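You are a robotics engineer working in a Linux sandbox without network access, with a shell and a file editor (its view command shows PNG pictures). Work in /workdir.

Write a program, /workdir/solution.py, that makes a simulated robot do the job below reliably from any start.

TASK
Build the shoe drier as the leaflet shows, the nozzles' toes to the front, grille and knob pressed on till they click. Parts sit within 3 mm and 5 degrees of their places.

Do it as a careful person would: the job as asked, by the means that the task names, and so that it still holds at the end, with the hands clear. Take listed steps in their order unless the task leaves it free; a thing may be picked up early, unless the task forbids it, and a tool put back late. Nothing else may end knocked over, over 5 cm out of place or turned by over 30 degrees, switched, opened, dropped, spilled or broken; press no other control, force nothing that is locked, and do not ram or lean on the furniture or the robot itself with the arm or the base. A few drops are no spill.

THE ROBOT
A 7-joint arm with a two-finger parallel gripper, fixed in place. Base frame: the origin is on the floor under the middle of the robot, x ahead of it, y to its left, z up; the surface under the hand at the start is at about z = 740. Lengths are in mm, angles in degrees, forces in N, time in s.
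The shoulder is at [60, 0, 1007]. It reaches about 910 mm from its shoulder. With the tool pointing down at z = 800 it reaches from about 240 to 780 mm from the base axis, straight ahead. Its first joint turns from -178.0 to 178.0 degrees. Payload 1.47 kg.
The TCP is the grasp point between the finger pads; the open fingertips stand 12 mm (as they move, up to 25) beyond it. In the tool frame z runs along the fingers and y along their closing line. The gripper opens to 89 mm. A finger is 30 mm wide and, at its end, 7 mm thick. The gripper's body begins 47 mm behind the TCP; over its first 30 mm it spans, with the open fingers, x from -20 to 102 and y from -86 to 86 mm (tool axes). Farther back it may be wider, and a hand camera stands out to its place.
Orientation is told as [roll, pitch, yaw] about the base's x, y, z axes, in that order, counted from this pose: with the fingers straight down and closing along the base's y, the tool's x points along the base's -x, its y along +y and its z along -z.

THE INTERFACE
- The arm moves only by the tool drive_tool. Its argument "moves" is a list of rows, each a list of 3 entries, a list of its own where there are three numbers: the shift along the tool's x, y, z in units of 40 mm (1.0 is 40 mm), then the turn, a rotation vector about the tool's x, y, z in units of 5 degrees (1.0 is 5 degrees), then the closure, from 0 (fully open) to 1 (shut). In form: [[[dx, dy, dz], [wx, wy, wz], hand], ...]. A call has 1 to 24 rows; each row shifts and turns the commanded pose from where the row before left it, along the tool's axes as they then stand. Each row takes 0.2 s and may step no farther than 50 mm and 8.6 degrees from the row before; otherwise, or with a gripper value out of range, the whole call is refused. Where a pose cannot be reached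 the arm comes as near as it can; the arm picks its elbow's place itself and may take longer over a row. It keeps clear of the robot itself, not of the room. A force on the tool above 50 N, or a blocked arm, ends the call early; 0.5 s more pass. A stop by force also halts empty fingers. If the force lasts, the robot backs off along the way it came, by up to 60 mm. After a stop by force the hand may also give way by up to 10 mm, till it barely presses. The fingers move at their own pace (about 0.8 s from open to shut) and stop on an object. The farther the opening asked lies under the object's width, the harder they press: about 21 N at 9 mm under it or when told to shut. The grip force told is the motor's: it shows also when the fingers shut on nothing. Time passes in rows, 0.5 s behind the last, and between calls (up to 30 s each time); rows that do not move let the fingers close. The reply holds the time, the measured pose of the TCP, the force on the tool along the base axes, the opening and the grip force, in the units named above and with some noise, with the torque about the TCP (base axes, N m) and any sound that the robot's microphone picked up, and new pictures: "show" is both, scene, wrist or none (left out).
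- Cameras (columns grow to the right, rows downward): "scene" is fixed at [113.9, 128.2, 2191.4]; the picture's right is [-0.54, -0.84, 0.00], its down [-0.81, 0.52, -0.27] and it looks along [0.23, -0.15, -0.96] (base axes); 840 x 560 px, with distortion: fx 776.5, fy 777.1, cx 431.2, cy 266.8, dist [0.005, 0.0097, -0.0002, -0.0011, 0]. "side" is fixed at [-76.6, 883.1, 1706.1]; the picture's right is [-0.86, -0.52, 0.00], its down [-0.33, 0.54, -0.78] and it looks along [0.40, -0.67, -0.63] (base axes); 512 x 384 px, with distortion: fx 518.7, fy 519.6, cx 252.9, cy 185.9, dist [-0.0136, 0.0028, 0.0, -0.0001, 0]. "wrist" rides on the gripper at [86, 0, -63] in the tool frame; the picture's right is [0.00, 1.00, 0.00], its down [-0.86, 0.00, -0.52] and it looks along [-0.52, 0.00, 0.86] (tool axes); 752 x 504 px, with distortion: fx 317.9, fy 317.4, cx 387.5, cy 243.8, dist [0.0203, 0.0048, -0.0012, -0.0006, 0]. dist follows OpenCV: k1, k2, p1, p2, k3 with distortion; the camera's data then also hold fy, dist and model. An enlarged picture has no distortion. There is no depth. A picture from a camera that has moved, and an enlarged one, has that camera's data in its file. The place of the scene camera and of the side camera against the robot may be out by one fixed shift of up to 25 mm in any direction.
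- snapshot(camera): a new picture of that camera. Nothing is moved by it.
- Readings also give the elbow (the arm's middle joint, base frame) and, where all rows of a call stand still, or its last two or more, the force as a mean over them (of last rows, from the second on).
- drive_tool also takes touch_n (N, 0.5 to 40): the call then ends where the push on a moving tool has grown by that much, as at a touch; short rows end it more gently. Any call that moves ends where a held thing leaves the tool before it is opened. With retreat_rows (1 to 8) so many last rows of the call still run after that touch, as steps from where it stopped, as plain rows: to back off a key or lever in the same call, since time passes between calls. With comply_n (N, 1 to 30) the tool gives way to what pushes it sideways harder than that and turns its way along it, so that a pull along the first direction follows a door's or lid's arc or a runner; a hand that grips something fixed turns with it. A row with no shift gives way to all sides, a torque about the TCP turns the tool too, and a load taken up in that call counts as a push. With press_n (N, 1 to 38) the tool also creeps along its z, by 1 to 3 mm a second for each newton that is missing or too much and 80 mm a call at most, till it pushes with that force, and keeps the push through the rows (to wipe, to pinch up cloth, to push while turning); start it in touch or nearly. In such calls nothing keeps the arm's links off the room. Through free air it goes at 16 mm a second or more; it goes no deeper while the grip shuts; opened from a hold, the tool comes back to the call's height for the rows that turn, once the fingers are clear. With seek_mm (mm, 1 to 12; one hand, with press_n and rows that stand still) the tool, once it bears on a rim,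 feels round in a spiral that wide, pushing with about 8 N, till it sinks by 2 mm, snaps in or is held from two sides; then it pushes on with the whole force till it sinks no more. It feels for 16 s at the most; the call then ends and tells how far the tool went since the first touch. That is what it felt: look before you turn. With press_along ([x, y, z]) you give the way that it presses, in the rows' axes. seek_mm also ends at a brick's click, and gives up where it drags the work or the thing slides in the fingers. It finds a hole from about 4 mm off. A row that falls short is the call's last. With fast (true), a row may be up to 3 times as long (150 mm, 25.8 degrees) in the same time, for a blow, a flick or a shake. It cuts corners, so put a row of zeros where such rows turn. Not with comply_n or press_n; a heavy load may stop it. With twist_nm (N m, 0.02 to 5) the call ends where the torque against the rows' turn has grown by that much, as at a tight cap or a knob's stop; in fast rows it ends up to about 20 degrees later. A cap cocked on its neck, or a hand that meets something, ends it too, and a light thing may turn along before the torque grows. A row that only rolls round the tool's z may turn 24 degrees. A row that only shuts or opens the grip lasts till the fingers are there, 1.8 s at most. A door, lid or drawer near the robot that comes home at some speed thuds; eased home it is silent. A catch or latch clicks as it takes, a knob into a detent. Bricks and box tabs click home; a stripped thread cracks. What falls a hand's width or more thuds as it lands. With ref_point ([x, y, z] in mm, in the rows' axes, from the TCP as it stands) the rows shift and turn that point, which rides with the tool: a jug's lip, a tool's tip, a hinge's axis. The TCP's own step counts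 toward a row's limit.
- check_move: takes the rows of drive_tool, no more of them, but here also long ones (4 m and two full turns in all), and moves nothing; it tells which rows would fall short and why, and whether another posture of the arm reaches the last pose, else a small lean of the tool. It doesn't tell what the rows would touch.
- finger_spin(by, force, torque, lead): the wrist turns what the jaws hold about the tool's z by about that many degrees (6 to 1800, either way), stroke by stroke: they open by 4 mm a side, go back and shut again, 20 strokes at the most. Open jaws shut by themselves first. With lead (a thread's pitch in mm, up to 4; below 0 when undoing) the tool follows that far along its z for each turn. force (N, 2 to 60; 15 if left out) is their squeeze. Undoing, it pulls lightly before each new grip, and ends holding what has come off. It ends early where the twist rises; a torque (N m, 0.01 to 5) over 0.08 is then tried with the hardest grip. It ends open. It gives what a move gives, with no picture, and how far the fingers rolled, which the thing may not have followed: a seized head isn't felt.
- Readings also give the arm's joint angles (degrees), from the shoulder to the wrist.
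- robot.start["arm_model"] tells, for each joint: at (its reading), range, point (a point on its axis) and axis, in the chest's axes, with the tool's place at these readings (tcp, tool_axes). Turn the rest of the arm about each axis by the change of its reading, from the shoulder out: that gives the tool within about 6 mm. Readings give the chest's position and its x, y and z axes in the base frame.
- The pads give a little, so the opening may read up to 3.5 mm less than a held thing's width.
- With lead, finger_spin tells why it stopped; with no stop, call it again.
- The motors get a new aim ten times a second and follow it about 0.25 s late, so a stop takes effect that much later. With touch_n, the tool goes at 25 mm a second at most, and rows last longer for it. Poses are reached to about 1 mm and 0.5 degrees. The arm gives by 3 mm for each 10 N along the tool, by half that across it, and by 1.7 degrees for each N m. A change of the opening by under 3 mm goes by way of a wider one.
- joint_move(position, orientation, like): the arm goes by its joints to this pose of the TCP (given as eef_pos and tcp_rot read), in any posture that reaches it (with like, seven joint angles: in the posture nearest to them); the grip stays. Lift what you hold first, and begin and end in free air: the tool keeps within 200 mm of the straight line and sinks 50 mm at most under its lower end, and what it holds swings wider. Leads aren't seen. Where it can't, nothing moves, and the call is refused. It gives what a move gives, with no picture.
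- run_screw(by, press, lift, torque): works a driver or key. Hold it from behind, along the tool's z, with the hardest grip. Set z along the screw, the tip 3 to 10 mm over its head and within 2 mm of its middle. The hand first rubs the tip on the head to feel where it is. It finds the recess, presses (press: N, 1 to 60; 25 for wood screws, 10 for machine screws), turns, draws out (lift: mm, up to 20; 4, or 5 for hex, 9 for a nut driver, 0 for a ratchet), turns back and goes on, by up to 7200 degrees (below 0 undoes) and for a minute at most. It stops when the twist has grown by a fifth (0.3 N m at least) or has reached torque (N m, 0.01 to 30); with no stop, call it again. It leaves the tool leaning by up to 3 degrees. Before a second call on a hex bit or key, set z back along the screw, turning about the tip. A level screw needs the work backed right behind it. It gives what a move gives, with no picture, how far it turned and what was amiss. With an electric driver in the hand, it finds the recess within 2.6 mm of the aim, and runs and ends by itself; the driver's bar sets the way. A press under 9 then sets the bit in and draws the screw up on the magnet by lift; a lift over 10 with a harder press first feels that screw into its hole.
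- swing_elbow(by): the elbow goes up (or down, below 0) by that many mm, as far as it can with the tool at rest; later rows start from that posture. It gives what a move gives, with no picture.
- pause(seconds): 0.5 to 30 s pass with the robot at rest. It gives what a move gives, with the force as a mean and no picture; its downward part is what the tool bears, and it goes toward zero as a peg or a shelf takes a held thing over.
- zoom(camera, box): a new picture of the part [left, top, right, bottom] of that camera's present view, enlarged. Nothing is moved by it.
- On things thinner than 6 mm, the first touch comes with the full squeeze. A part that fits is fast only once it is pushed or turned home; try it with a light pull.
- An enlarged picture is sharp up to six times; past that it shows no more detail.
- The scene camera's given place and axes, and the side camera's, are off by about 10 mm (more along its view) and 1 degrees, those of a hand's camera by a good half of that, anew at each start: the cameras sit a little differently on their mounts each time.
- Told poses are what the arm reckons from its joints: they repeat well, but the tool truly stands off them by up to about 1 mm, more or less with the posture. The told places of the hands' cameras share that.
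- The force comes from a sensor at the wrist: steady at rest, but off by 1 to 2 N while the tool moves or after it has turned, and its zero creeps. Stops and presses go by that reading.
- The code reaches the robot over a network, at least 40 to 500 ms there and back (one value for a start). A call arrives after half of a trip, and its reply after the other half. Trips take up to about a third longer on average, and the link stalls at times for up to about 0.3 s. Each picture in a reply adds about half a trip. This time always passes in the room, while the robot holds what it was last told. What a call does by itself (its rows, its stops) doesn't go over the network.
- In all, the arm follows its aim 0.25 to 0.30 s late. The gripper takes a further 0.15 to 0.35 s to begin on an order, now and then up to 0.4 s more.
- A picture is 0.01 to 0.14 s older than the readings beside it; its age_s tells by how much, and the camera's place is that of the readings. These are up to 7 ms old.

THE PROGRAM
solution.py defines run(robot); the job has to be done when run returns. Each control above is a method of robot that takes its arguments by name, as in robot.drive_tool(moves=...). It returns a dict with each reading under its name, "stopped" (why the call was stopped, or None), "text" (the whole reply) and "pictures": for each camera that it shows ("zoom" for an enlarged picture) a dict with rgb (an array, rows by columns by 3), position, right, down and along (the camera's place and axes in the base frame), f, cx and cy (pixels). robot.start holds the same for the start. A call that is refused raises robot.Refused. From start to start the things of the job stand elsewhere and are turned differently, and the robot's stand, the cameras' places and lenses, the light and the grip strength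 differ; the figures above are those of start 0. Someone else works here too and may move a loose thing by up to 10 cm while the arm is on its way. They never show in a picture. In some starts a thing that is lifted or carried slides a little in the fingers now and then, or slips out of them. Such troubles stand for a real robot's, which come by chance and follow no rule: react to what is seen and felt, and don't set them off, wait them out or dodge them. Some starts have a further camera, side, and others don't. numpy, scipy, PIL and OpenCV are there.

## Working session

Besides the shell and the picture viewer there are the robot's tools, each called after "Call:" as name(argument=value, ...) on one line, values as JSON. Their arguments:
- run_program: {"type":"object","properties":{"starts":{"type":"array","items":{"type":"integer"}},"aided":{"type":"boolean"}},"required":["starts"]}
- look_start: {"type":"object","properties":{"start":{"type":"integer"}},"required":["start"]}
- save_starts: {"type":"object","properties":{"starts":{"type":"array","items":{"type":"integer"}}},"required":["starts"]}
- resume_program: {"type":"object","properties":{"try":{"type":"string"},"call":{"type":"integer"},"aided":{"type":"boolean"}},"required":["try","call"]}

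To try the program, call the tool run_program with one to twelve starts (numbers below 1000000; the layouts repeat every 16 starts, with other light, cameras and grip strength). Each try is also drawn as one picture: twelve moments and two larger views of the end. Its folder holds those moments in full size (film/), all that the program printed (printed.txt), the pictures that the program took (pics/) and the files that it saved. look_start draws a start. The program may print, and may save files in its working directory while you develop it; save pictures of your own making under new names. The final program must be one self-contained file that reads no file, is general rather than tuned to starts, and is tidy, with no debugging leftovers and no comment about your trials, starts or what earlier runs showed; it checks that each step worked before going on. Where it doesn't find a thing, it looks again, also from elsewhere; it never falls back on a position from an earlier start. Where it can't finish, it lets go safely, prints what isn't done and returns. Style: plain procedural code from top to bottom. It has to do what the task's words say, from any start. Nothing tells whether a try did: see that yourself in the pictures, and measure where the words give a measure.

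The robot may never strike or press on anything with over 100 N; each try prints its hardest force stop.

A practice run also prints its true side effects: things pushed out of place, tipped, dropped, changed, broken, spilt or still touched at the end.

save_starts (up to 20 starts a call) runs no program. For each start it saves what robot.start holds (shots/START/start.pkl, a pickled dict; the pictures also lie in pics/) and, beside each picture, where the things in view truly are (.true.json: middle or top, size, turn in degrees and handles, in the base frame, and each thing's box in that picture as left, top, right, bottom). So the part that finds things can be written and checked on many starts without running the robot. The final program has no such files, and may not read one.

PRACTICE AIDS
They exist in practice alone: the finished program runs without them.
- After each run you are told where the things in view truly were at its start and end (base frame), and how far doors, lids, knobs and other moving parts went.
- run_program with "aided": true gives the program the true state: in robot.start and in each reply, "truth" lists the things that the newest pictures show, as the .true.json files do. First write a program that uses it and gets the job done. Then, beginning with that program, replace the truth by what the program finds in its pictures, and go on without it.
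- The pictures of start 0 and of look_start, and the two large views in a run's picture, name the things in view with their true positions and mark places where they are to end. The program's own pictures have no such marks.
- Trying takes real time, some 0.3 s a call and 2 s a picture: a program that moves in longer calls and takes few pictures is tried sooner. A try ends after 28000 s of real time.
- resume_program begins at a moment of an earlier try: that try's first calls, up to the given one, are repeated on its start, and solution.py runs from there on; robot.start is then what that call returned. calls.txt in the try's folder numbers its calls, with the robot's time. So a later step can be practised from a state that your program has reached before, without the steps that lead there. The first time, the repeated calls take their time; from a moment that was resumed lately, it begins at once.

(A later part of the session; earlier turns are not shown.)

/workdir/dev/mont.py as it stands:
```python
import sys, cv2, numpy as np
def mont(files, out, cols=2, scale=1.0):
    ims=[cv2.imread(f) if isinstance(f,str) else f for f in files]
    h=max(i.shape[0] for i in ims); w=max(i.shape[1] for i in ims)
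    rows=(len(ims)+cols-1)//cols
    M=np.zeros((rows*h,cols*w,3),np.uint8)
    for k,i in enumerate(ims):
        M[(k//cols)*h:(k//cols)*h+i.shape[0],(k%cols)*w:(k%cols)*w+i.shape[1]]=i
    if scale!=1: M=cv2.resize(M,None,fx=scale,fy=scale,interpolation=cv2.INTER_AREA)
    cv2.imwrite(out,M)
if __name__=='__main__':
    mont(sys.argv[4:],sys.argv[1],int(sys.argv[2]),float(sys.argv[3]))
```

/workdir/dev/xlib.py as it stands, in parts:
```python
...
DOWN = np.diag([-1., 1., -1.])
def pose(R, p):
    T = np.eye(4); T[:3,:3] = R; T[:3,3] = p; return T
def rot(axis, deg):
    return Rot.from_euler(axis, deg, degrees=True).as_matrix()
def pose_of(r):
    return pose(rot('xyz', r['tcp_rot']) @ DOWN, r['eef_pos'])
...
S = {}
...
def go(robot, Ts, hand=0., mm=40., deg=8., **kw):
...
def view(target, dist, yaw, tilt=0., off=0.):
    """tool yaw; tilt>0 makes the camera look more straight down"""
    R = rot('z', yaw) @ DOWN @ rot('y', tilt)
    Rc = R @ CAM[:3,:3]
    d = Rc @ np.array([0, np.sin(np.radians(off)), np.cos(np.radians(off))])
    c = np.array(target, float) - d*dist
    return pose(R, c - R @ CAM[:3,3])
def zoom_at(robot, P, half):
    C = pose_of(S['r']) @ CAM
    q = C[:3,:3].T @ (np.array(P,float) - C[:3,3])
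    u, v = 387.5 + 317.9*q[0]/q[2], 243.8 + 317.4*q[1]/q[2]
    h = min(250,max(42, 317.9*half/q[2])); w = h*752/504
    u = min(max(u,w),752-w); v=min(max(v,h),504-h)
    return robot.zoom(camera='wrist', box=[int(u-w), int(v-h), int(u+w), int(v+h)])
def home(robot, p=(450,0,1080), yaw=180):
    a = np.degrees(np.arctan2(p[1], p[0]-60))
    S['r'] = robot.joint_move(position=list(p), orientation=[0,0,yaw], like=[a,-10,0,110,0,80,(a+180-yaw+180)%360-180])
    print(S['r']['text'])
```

View /workdir/v/a.png

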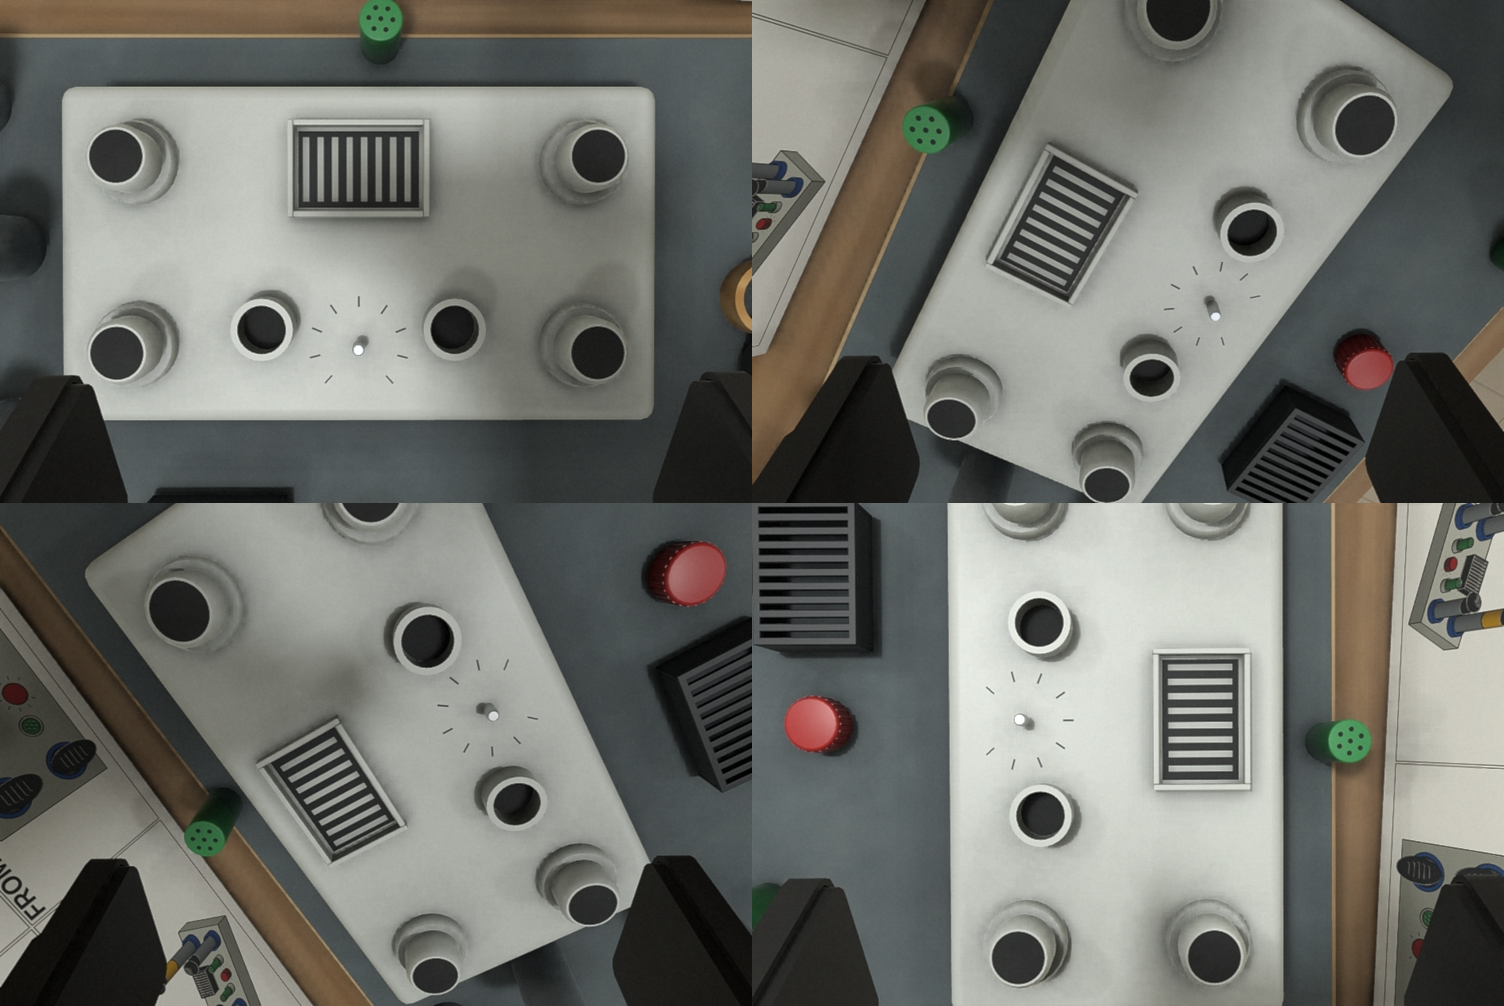

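View /workdir/v/b.png

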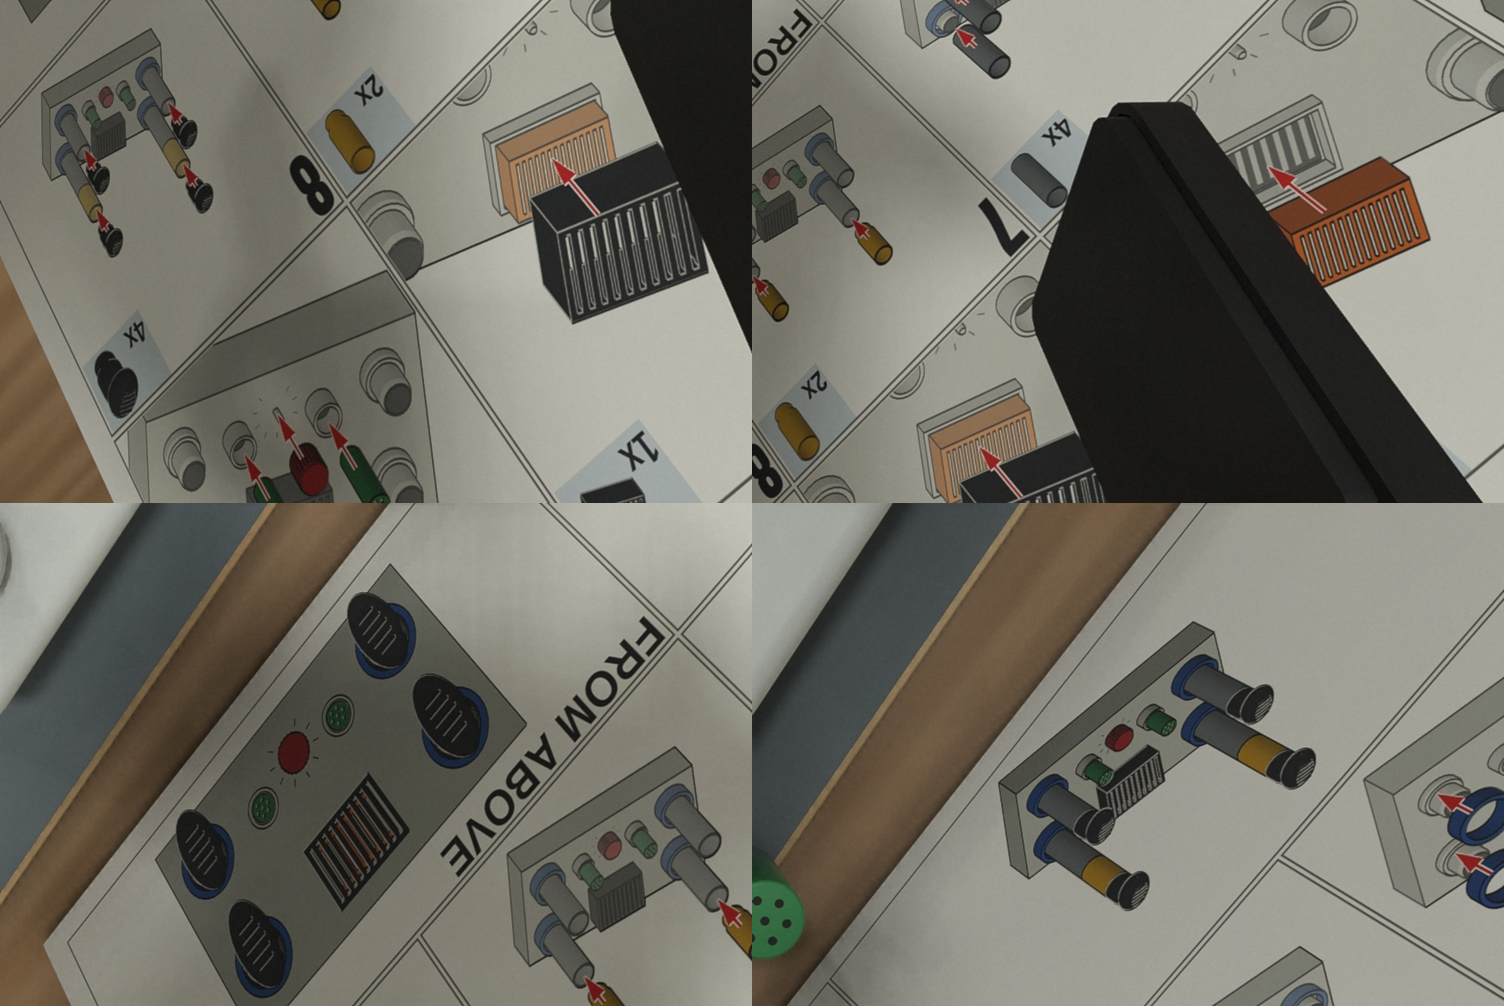

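View /workdir/v/c.png

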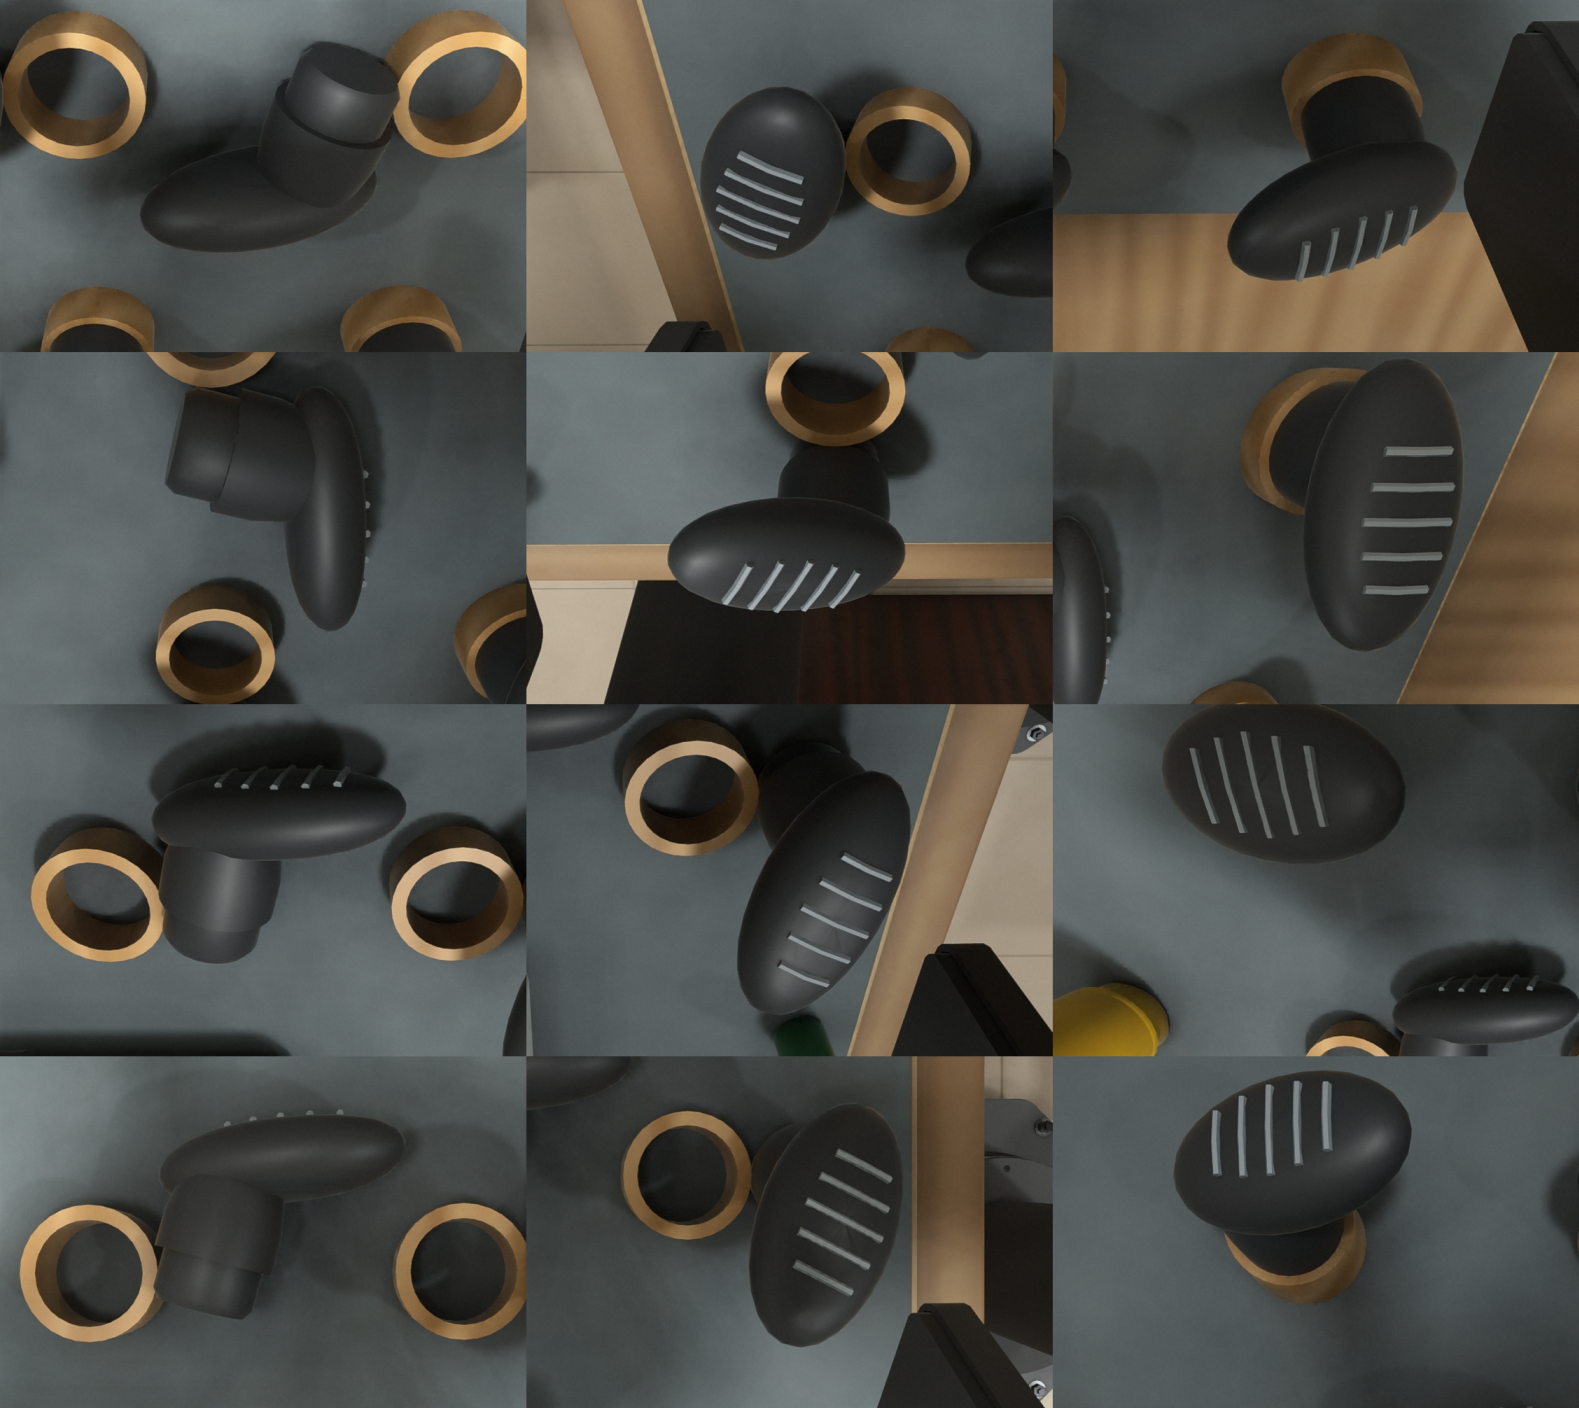

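View /workdir/v/d.png

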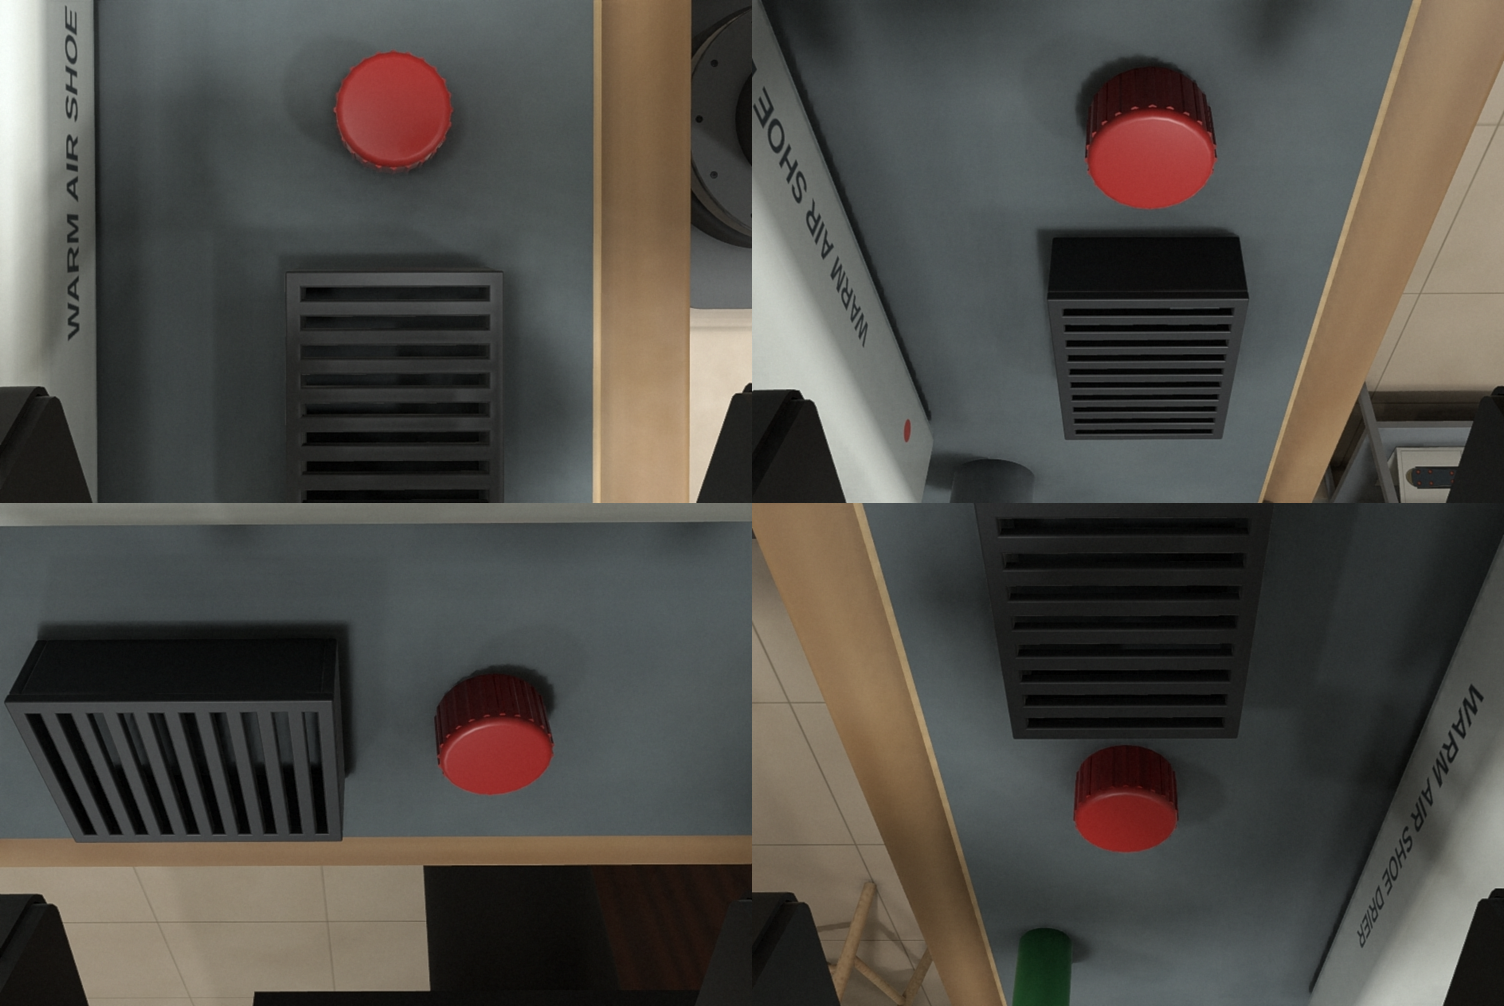

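```bash
cd /workdir; cat > dev/util.py <<'EOF'
import json, glob, pickle, cv2, numpy as np, sys
from scipy.spatial.transform import Rotation as Rot
sys.path.insert(0,'/workdir/dev')
from mont import mont
np.set_printoptions(precision=2, suppress=True, linewidth=160)
def load(png):
    d=json.load(open(png[:-4]+'.json'))
    d={k:(np.array(v,float) if isinstance(v,list) else v) for k,v in d.items()}
    d['rgb']=cv2.imread(png)[:,:,::-1].copy(); d['file']=png
    return d
def proj0(d,P):
    R=np.array([d['right'],d['down'],d['along']])
    q=(P-d['position'])@R.T
    x,y=q[...,0]/q[...,2],q[...,1]/q[...,2]
    if 'dist' in d:
        k1,k2,p1,p2,k3=d['dist']; r=x*x+y*y; g=1+k1*r+k2*r*r
        x,y=x*g+2*p1*x*y+p2*(r+2*x*x),y*g+p1*(r+2*y*y)+2*p2*x*y
    return np.stack([d['cx']+d['f']*x,d['cy']+d.get('fy',d['f'])*y],-1)
# mat middle per layout (dev only), from the nozzle holders
OFF={0:(565,-385),1:(465,-235),2:(615,-235),3:(515,-285),4:(636,92),5:(465,-385),6:(515,-285),7:(615,-285),8:(515,-285),9:(515,-335),10:(515,-335),11:(515,-285),12:(515,-285),13:(515,-285),14:(515,-385),15:(565,-285)}
def frame(s):
    s%=16; a=np.radians(45 if s==4 else 0); R=np.array([[np.cos(a),-np.sin(a),0],[np.sin(a),np.cos(a),0],[0,0,1]])
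    T=np.eye(4); T[:3,:3]=R; T[:3,3]=np.array([*OFF[s],0])+R@[-15,335,0]; return T
def truth(s):
    th={}
    for f in glob.glob(f'/workdir/shots/{s%16}/pics/*.true.json'):
        for t in json.load(open(f))['things']: th[(t['name'],tuple(t['centre']))]=t
    return list(th.values())
EOF
python3 - <<'EOF'
import sys; sys.path.insert(0,'dev')
from util import *
ims=[]
for s in [1,2,3,4,5,7,8,10,11,12,14,15]:
    d=load(f'shots/{s}/pics/000_scene.png'); T=frame(s)
    X,Y=np.meshgrid(np.arange(700,-400,-3.),np.arange(900,-750,-3.),indexing='ij')
    P=np.stack([X,Y,X*0+745],-1)@T[:3,:3].T+T[:3,3]
    uv=proj0(d,P).astype(np.float32)
    im=cv2.remap(d['rgb'][:,:,::-1].copy(),uv[...,0],uv[...,1],cv2.INTER_LINEAR)
    cv2.putText(im,str(s),(5,20),0,0.7,(0,255,255),2); ims.append(im)
mont(ims,'v/a.png',3)
allp=[]
for s in range(16):
    Ti=np.linalg.inv(frame(s))
    for t in truth(s):
        p=Ti[:3,:3]@t['centre']+Ti[:3,3]; allp.append(p)
        if t['tilt']>45: print(s,t['name'],p,t['yaw'], np.hypot(t['centre'][0]-60,t['centre'][1]))
print(np.min(allp,0),np.max(allp,0))
EOF
cat > dev/e2.py <<'EOF'
def zoom_cam(robot, name, P, half):
    d = robot.start['pictures'][name]; H,W = d['rgb'].shape[:2]
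    q = np.array([d['right'],d['down'],d['along']]) @ (np.array(P,float)-d['position'])
    u,v = d['cx']+d['f']*q[0]/q[2], d['cy']+d['f']*q[1]/q[2]
    h = d['f']*half/q[2]; w=h*W/H
    u = min(max(u,w),W-w); v=min(max(v,h),H-h)
    return robot.zoom(camera=name, box=[int(u-w), int(v-h), int(u+w), int(v+h)])
def run(robot):
    S['r'] = robot.start
    home(robot)
    B = [610, -60, 790]
    for yaw, tilt, dist in ((180,31,330),(120,10,300),(40,0,300),(240,10,300),(320,0,300)):
        r = go(robot, view(B, dist, yaw, tilt)) if yaw!=240 else go(robot, [view(B, dist, 140, tilt), view(B, dist, yaw, tilt)])
        zoom_at(robot, B, 150)
    for P,half in (([522,177,758],45),([417,244,792],65),([430,150,760],50),([575,411,757],70),([440,-483,772],55),([456,-102,772],40)):
        go(robot, pose(rot('z',200)@DOWN, [pose_of(S['r'])[0,3],pose_of(S['r'])[1,3],950]))
        for yaw, tilt in ((200,-10),(110,-10),(110,25)):
            go(robot, view(P, 270, yaw, tilt))
            zoom_at(robot, P, half)
    # shelf and leaflet
    for p,yaw,tilt in (([450,100,1080],60,-25),([450,350,1080],55,-25),([400,350,950],60,-30),([550,-150,1080],60,-25),([550,-350,1000],70,-25)):
        go(robot, pose(rot('z',yaw)@DOWN@rot('y',tilt), p), show='wrist')
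    # gripper in profile
    go(robot, pose(rot('z',180)@DOWN, [500,0,1080]))
    T = pose(rot('z',180)@DOWN@rot('y',-90), [640,-60,1100])
    for hand in (0, .3, .6, 1):
        go(robot, T, hand); S['r']=robot.drive_tool(moves=[[[0,0,0],[0,0,0],hand]]*4); print(hand, S['r']['width'])
        zoom_cam(robot, 'scene', [540,-60,1100], 130)
    for a in (90,180):
        go(robot, T@pose(rot('z',a-8*(a==180)),[0,0,0]), .6)
        zoom_cam(robot, 'scene', [520,-60,1100], 150)
    go(robot, [T@pose(rot('z',80),[0,0,0]),T], .6)
    T=pose(rot('z',180)@DOWN, [400,-180,850])
    go(robot, pose(rot('z',180)@DOWN, [500,0,1080]))
    for i in range(5): go(robot, T)
    for i in range(3): 
        S['r']=robot.drive_tool(moves=[[[0,0,0],[0,0,0],0]]); print(S['r']['eef_pos'])
    for i in range(6): 
        S['r']=robot.drive_tool(moves=[[[.3/40,0,0],[0,0,0],0]]); print(S['r']['eef_pos'])
    for hand in (0,.2,.4,.6,.8,1):
        T=pose(rot('z',90)@DOWN, [450,-185,785]); go(robot,[pose(T[:3,:3],[450,-185,850]),T] if hand==0 else T,hand)
        S['r']=robot.drive_tool(moves=[[[0,0,0],[0,0,0],hand]]*3,show='wrist')
        T[2,3]=755
        r=go(robot,T,hand,mm=1.5,touch_n=4)
        r=robot.pause(seconds=.5); S['r']=r
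        print('TOUCH',hand,r['width'],r['eef_pos'],r['force'])
    go(robot,pose(T[:3,:3],[450,-185,880]),1)
EOF
cat dev/xlib.py dev/e2.py > solution.py
```

```text
0 air tube [ 25. 461. 757.] -1.0 658.897564117519
2 nozzle [ -28. -243.  769.] 153.0 531.5947704784162
3 riser tube [-112. -480.  758.] 176.0 540.8178991120764
4 air tube [181.17 452.01 758.  ] -139.0 778.1548689046416
6 riser tube [ -22. -476.  758.] 176.0 596.8249324550709
7 riser tube [ 239. -344.  758.] 80.0 832.6325720268214
10 riser tube [ -40. -475.  758.] 173.0 620.987117418711
11 air tube [-141.  480.  757.] 176.0 608.523623206199
11 air tube [ 45. 472. 758.] 177.0 712.5370165822966
12 riser tube [ 245. -315.  758.] 90.0 734.4725998973686
14 air tube [ 21. 455. 757.] 0.0 613.6334410704815
15 air tube [166. 460. 757.] -4.0 830.9247860065313
[-192. -480.  748.] [245. 480. 792.]
```

View /workdir/v/a.png

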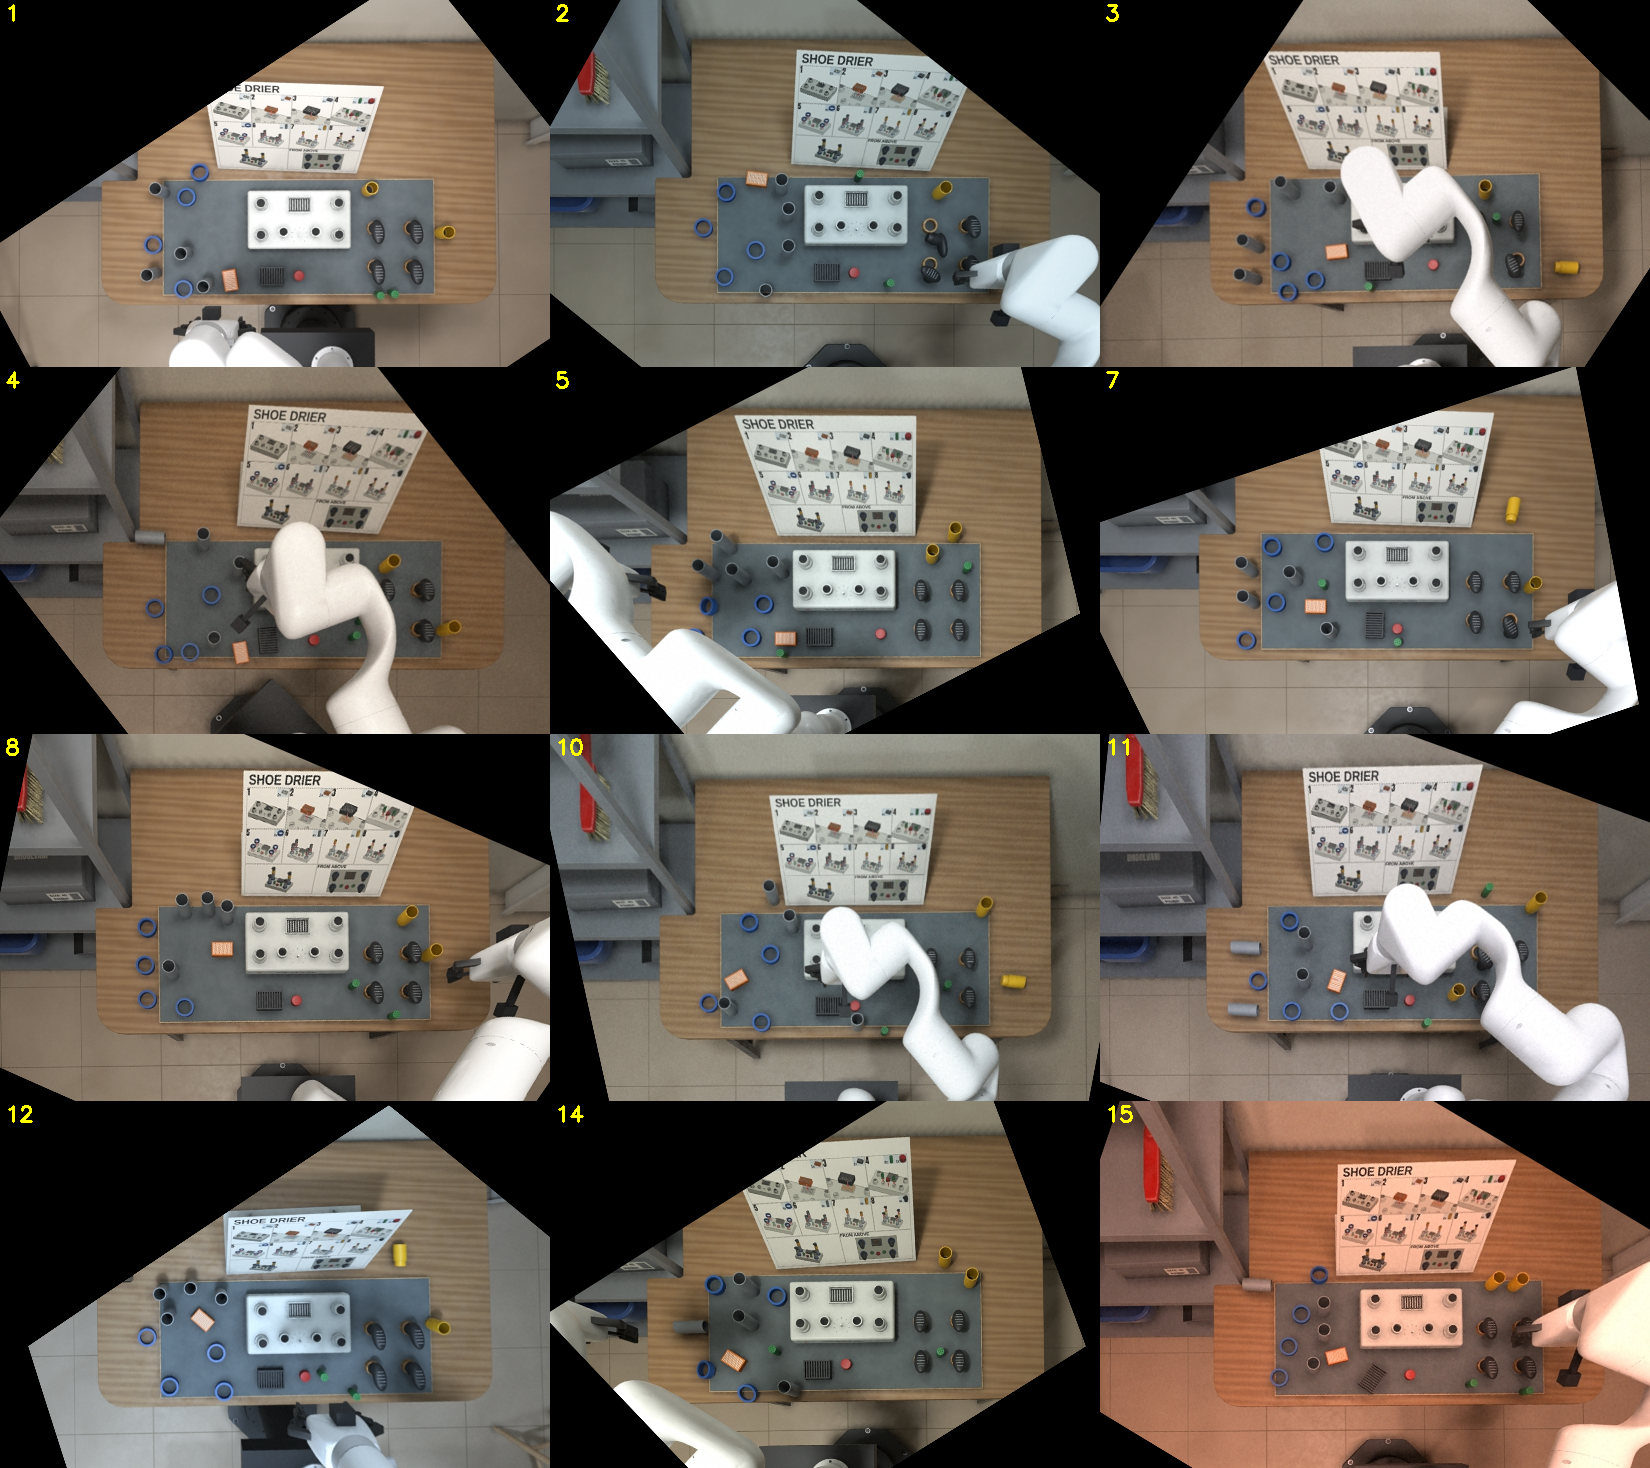

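Call:
run_program(starts=[16])

```text
start 16: the program ran to its end; ended at 214 s after 117 calls; force stops 0; side effects: none; picture: runs/005_start16/film.png
truly, at the start (base frame, mm): drip collar middle [733.0, 285.0, 756.0], turned 9.0 degrees; air tube middle [575.0, 411.0, 757.0], turned -1.0 degrees; nozzle middle [450.0, -275.0, 784.0], turned -90.0 degrees; drip collar middle [418.0, 317.0, 758.0], turned -79.0 degrees; air tube middle [505.0, 394.0, 782.0], turned -96.0 degrees; nozzle middle [450.0, -385.0, 784.0], turned -90.0 degrees; drip collar middle [666.0, 383.0, 753.0], turned -148.0 degrees; air tube middle [602.0, 203.0, 792.0], turned 100.0 degrees; riser tube middle [710.0, -290.0, 782.0], turned -137.0 degrees; nozzle middle [565.0, -275.0, 784.0], turned -90.0 degrees; drip collar middle [522.0, 177.0, 758.0], turned -14.0 degrees; air tube middle [417.0, 244.0, 792.0], turned 149.0 degrees; riser tube middle [440.0, -483.0, 772.0], turned 128.0 degrees; nozzle middle [565.0, -385.0, 784.0], turned -90.0 degrees; charcoal cartridge middle [358.0, -288.0, 762.0], turned -28.0 degrees; charcoal cartridge middle [456.0, -102.0, 772.0], turned 51.0 degrees
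truly, at the end (base frame, mm): drip collar middle [733.0, 285.0, 756.0], turned 9.0 degrees; air tube middle [575.0, 411.0, 757.0], turned -1.0 degrees; nozzle middle [450.0, -275.0, 784.0], turned -90.0 degrees; drip collar middle [418.0, 317.0, 758.0], turned -79.0 degrees; air tube middle [505.0, 394.0, 782.0], turned -96.0 degrees; nozzle middle [450.0, -385.0, 784.0], turned -90.0 degrees; drip collar middle [666.0, 383.0, 753.0], turned -148.0 degrees; air tube middle [602.0, 203.0, 792.0], turned 100.0 degrees; riser tube middle [710.0, -290.0, 782.0], turned -137.0 degrees; nozzle middle [565.0, -275.0, 784.0], turned -90.0 degrees; drip collar middle [522.0, 177.0, 758.0], turned -14.0 degrees; air tube middle [417.0, 244.0, 792.0], turned 149.0 degrees; riser tube middle [440.0, -483.0, 772.0], turned 128.0 degrees; nozzle middle [565.0, -385.0, 784.0], turned -90.0 degrees; charcoal cartridge middle [358.0, -288.0, 762.0], turned -28.0 degrees; charcoal cartridge middle [456.0, -102.0, 772.0], turned 51.0 degrees
-0.1, 0.1]
go [ 450. -185.  785.] err [-0.3 -0.9 -0.4] [-0.  -0.3  0. ] [-7.5, 12.2, -17.5, 136.9, 6.5, 31.4, 59.9] F [-0.1, 0.0, 0.1] t 176.6
STOP stopped in row 13: the force on the tool changed by as much as was asked; the commanded pose now lies on the row's line, as far along as the tool got
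go [ 450. -185.  755.] err [ 0.1  0.5 13.2] [-0.  -0.3  0. ] [-7.9, 14.9, -16.6, 137.0, 8.2, 28.9, 58.8] F [0.1, 0.2, 0.9] t 181.7
TOUCH 0.2 71.7 [450.1, -184.5, 768.2] [0.2, 0.3, 0.6]
go [ 450. -185.  785.] err [-0.1 -0.5  0.3] [ 0.2  0.2 -0.1] [-7.7, 12.3, -17.3, 136.5, 7.1, 32.2, 59.3] F [0.2, -0.1, 0.0] t 184.8
STOP stopped in row 11: the force on the tool changed by as much as was asked; the commanded pose now lies on the row's line, as far along as the tool got
go [ 450. -185.  755.] err [-0.1 -0.2 17.6] [0.2 0.2 0. ] [-8.1, 14.4, -16.7, 136.6, 8.5, 30.1, 58.4] F [-0.2, 0.3, 0.7] t 189.4
TOUCH 0.4 53.7 [450.0, -185.2, 772.6] [-0.1, 0.2, 0.4]
go [ 450. -185.  785.] err [-0.1  0.  -0.1] [-0.2 -0.2  0. ] [-7.4, 12.1, -17.5, 137.0, 6.7, 31.3, 59.8] F [0.1, 0.2, 0.1] t 192.3
STOP stopped in row 9: the force on the tool changed by as much as was asked; the commanded pose now lies on the row's line, as far along as the tool got
go [ 450. -185.  755.] err [ 0.1  0.1 19.5] [-0.1 -0.2  0. ] [-7.7, 13.9, -17.0, 137.0, 7.8, 29.9, 59.0] F [-0.4, 0.0, 0.7] t 196.8
TOUCH 0.6 35.7 [450.1, -184.9, 774.5] [-0.4, 0.1, 0.4]
go [ 450. -185.  785.] err [-0.7 -0.6  0.6] [-0.1  0.3 -0. ] [-7.7, 12.1, -17.4, 136.8, 7.3, 31.9, 59.1] F [-0.1, 0.0, 0.0] t 199.8
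STOP stopped in row 9: the force on the tool changed by as much as was asked; the commanded pose now lies on the row's line, as far along as the tool got
go [ 450. -185.  755.] err [-0.3 -0.2 20.4] [0.  0.2 0. ] [-8.0, 13.8, -16.9, 136.8, 8.4, 30.3, 58.4] F [0.0, -0.1, 0.4] t 204.1
TOUCH 0.8 17.7 [449.8, -185.2, 775.5] [0.0, -0.1, 0.0]
go [ 450. -185.  785.] err [-0.9 -0.1 -0.4] [-0.2 -0.2  0. ] [-7.3, 12.1, -17.6, 137.2, 6.8, 31.2, 59.7] F [0.0, 0.0, -0.1] t 207.1
STOP stopped in row 10: the force on the tool changed by as much as was asked; the commanded pose now lies on the row's line, as far along as the tool got
go [ 450. -185.  755.] err [ 0.   0.2 19.4] [-0.2 -0.2  0. ] [-7.6, 13.8, -17.1, 137.1, 7.9, 29.7, 58.9] F [0.0, 0.2, 0.6] t 211.5
TOUCH 1 0.0 [450.1, -184.9, 774.4] [-0.1, 0.1, 0.3]
go [ 450. -185.  880.] err [-0.3 -0.3 -0.3] [ 0.1 -0.   0. ] [-6.0, -0.4, -19.4, 132.8, -0.2, 47.7, 64.8] F [-0.1, 0.0, -0.1] t 214.3
```

```bash
cd /workdir; tail -n 52 runs/005_start16/printed.txt | head -n 32 | cut -c1-170; P=runs/005_start16/pics; ls $P | grep png | tr '\n' ' '; Z=($(ls $P/*zoom.png)); python3 dev/mont.py v/a.png 3 0.6 ${Z[@]:5:18}; python3 dev/mont.py v/b.png 2 0.9 ${Z[@]:23:6}; W=($(ls $P/*wrist.png));  python3 dev/mont.py v/c.png 3 0.7 ${W[@]:1:11}
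```

```text
go [ 500.    0. 1080.] err [-0.2  0.1 -1.3] [ 0.3 -0.   0.1] [3.8, -7.6, -3.3, 106.9, -0.7, 80.8, 0.6] F [0.7, -1.2, 0.0] t 122.8
go [ 640.  -60. 1100.] err [-90.   39.3 -13.5] [ -0.18 -58.1   -0.2 ] [-0.3, 44.0, -4.5, 32.6, 1.3, 135.3, -3.5] F [0.4, -0.9, 0.3] t 124.8
0 88.7
go [ 640.  -60. 1100.] err [-90.1  39.1 -13.7] [ -0.18 -57.5   -0.3 ] [-0.4, 46.5, -4.5, 28.4, 1.2, 137.6, -3.5] F [0.5, -0.8, 0.4] t 128.5
0.3 61.9
go [ 640.  -60. 1100.] err [-90.4  37.7 -14.8] [ -0.18 -57.1    0.  ] [-1.1, 51.1, -4.2, 20.1, 1.5, 141.7, -3.6] F [0.6, -0.8, 0.4] t 132.3
0.6 36.0
go [ 640.  -60. 1100.] err [-90.4  37.7 -14.8] [ -0.27 -57.1   -0.05] [-1.1, 51.1, -4.2, 20.1, 1.5, 141.7, -3.6] F [0.6, -0.9, 0.2] t 136.2
1 0.0
go [ 640.  -60. 1100.] err [-90.3  37.8 -14.7] [-44.6  -44.46  81.33] [-0.9, 51.8, -4.4, 18.8, 1.2, 142.2, -3.6] F [0.4, -0.7, 0.2] t 140.2
go [ 640.  -60. 1100.] err [-90.2  37.4 -15.5] [-80.45  -5.76 148.2 ] [0.6, 48.9, -5.7, 24.7, -0.3, 139.6, -1.5] F [0.4, -0.7, 0.4] t 141.8
go [ 640.  -60. 1100.] err [-90.2  37.6 -15.1] [ -0.09 -56.86  -5.22] [0.7, 49.5, -5.9, 23.5, -0.5, 140.1, -1.0] F [0.6, -1.0, -0.1] t 143.3
go [ 500.    0. 1080.] err [-0.6 -1.1 -0.7] [0.  0.2 0.4] [4.7, -7.5, -4.5, 106.7, -0.6, 81.0, 0.0] F [0.7, -1.1, 0.0] t 145.5
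go [ 400. -180.  850.] err [-0.2  1.5 -0.8] [-0.1  0.   0.1] [-6.8, -5.7, -21.0, 144.3, -3.0, 41.1, -25.5] F [0.7, -1.0, 0.1] t 148.7
go [ 400. -180.  850.] err [0.2 0.6 0.5] [-0.1 -0.  -0.5] [-6.9, -5.7, -21.0, 144.1, -3.0, 41.4, -25.1] F [0.6, -1.0, 0.2] t 149.8
go [ 400. -180.  850.] err [-0.4 -0.8 -0.7] [-0.1  0.   0. ] [-7.0, -5.6, -21.1, 144.1, -3.0, 41.2, -25.8] F [0.6, -0.9, 0.2] t 151.7
go [ 400. -180.  850.] err [0.5 0.7 0.5] [-0.1  0.   0. ] [-6.9, -5.7, -21.0, 144.1, -3.0, 41.4, -25.5] F [0.6, -0.8, 0.1] t 152.8
go [ 400. -180.  850.] err [-0.5 -0.7  0.4] [ 0.4 -0.1  0.1] [-7.0, -6.0, -20.9, 144.4, -3.7, 40.9, -25.1] F [0.4, -0.8, 0.1] t 153.9
[399.5, -180.6, 850.4]
[399.5, -180.6, 850.3]
[399.5, -180.6, 850.4]
[399.5, -180.6, 850.4]
[400.7, -180.4, 850.3]
[400.6, -180.4, 850.4]
[400.6, -180.4, 850.4]
[401.5, -180.5, 850.4]
[401.6, -180.5, 850.5]
go [ 450. -185.  785.] err [-0.1  0.6 -0.4] [ 0.2  0.2 -0.1] [-7.9, 12.3, -17.1, 136.6, 7.1, 32.0, 59.5] F [0.5, -0.9, 0.2] t 167.4
STOP stopped in row 18: the force on the tool changed by as much as was asked; the commanded pose now lies on the row's line, as far along as the tool got
go [ 450. -185.  755.] err [ 0.3 -0.1  7.7] [0.1 0.2 0. ] [-8.6, 15.9, -16.0, 136.7, 9.4, 28.4, 57.7] F [-0.5, 0.2, 1.4] t 173.6
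TOUCH 0 88.4 [450.0, -184.1, 762.4] [-0.1, -0.1, 0.1]
go [ 450. -185.  785.] err [-0.3 -0.9 -0.4] [-0.  -0.3  0. ] [-7.5, 12.2, -17.5, 136.9, 6.5, 31.4, 59.9] F [-0.1, 0.0, 0.1] t 176.6
000_scene.png 000_side.png 000_wrist.png 004_zoom.png 006_zoom.png 009_zoom.png 013_zoom.png 016_zoom.png 020_zoom.png 022_zoom.png 025_zoom.png 029_zoom.png 031_zoom.png 034_zoom.png 038_zoom.png 040_zoom.png 043_zoom.png 047_zoom.png 049_zoom.png 052_zoom.png 056_zoom.png 058_zoom.png 061_zoom.png 065_zoom.png 067_zoom.png 070_zoom.png 071_wrist.png 072_wrist.png 074_wrist.png 075_wrist.png 076_wrist.png 082_zoom.png 085_zoom.png 089_zoom.png 092_zoom.png 094_zoom.png 097_zoom.png 118_wrist.png 123_wrist.png 127_wrist.png 132_wrist.png 137_wrist.png 141_wrist.png 
```

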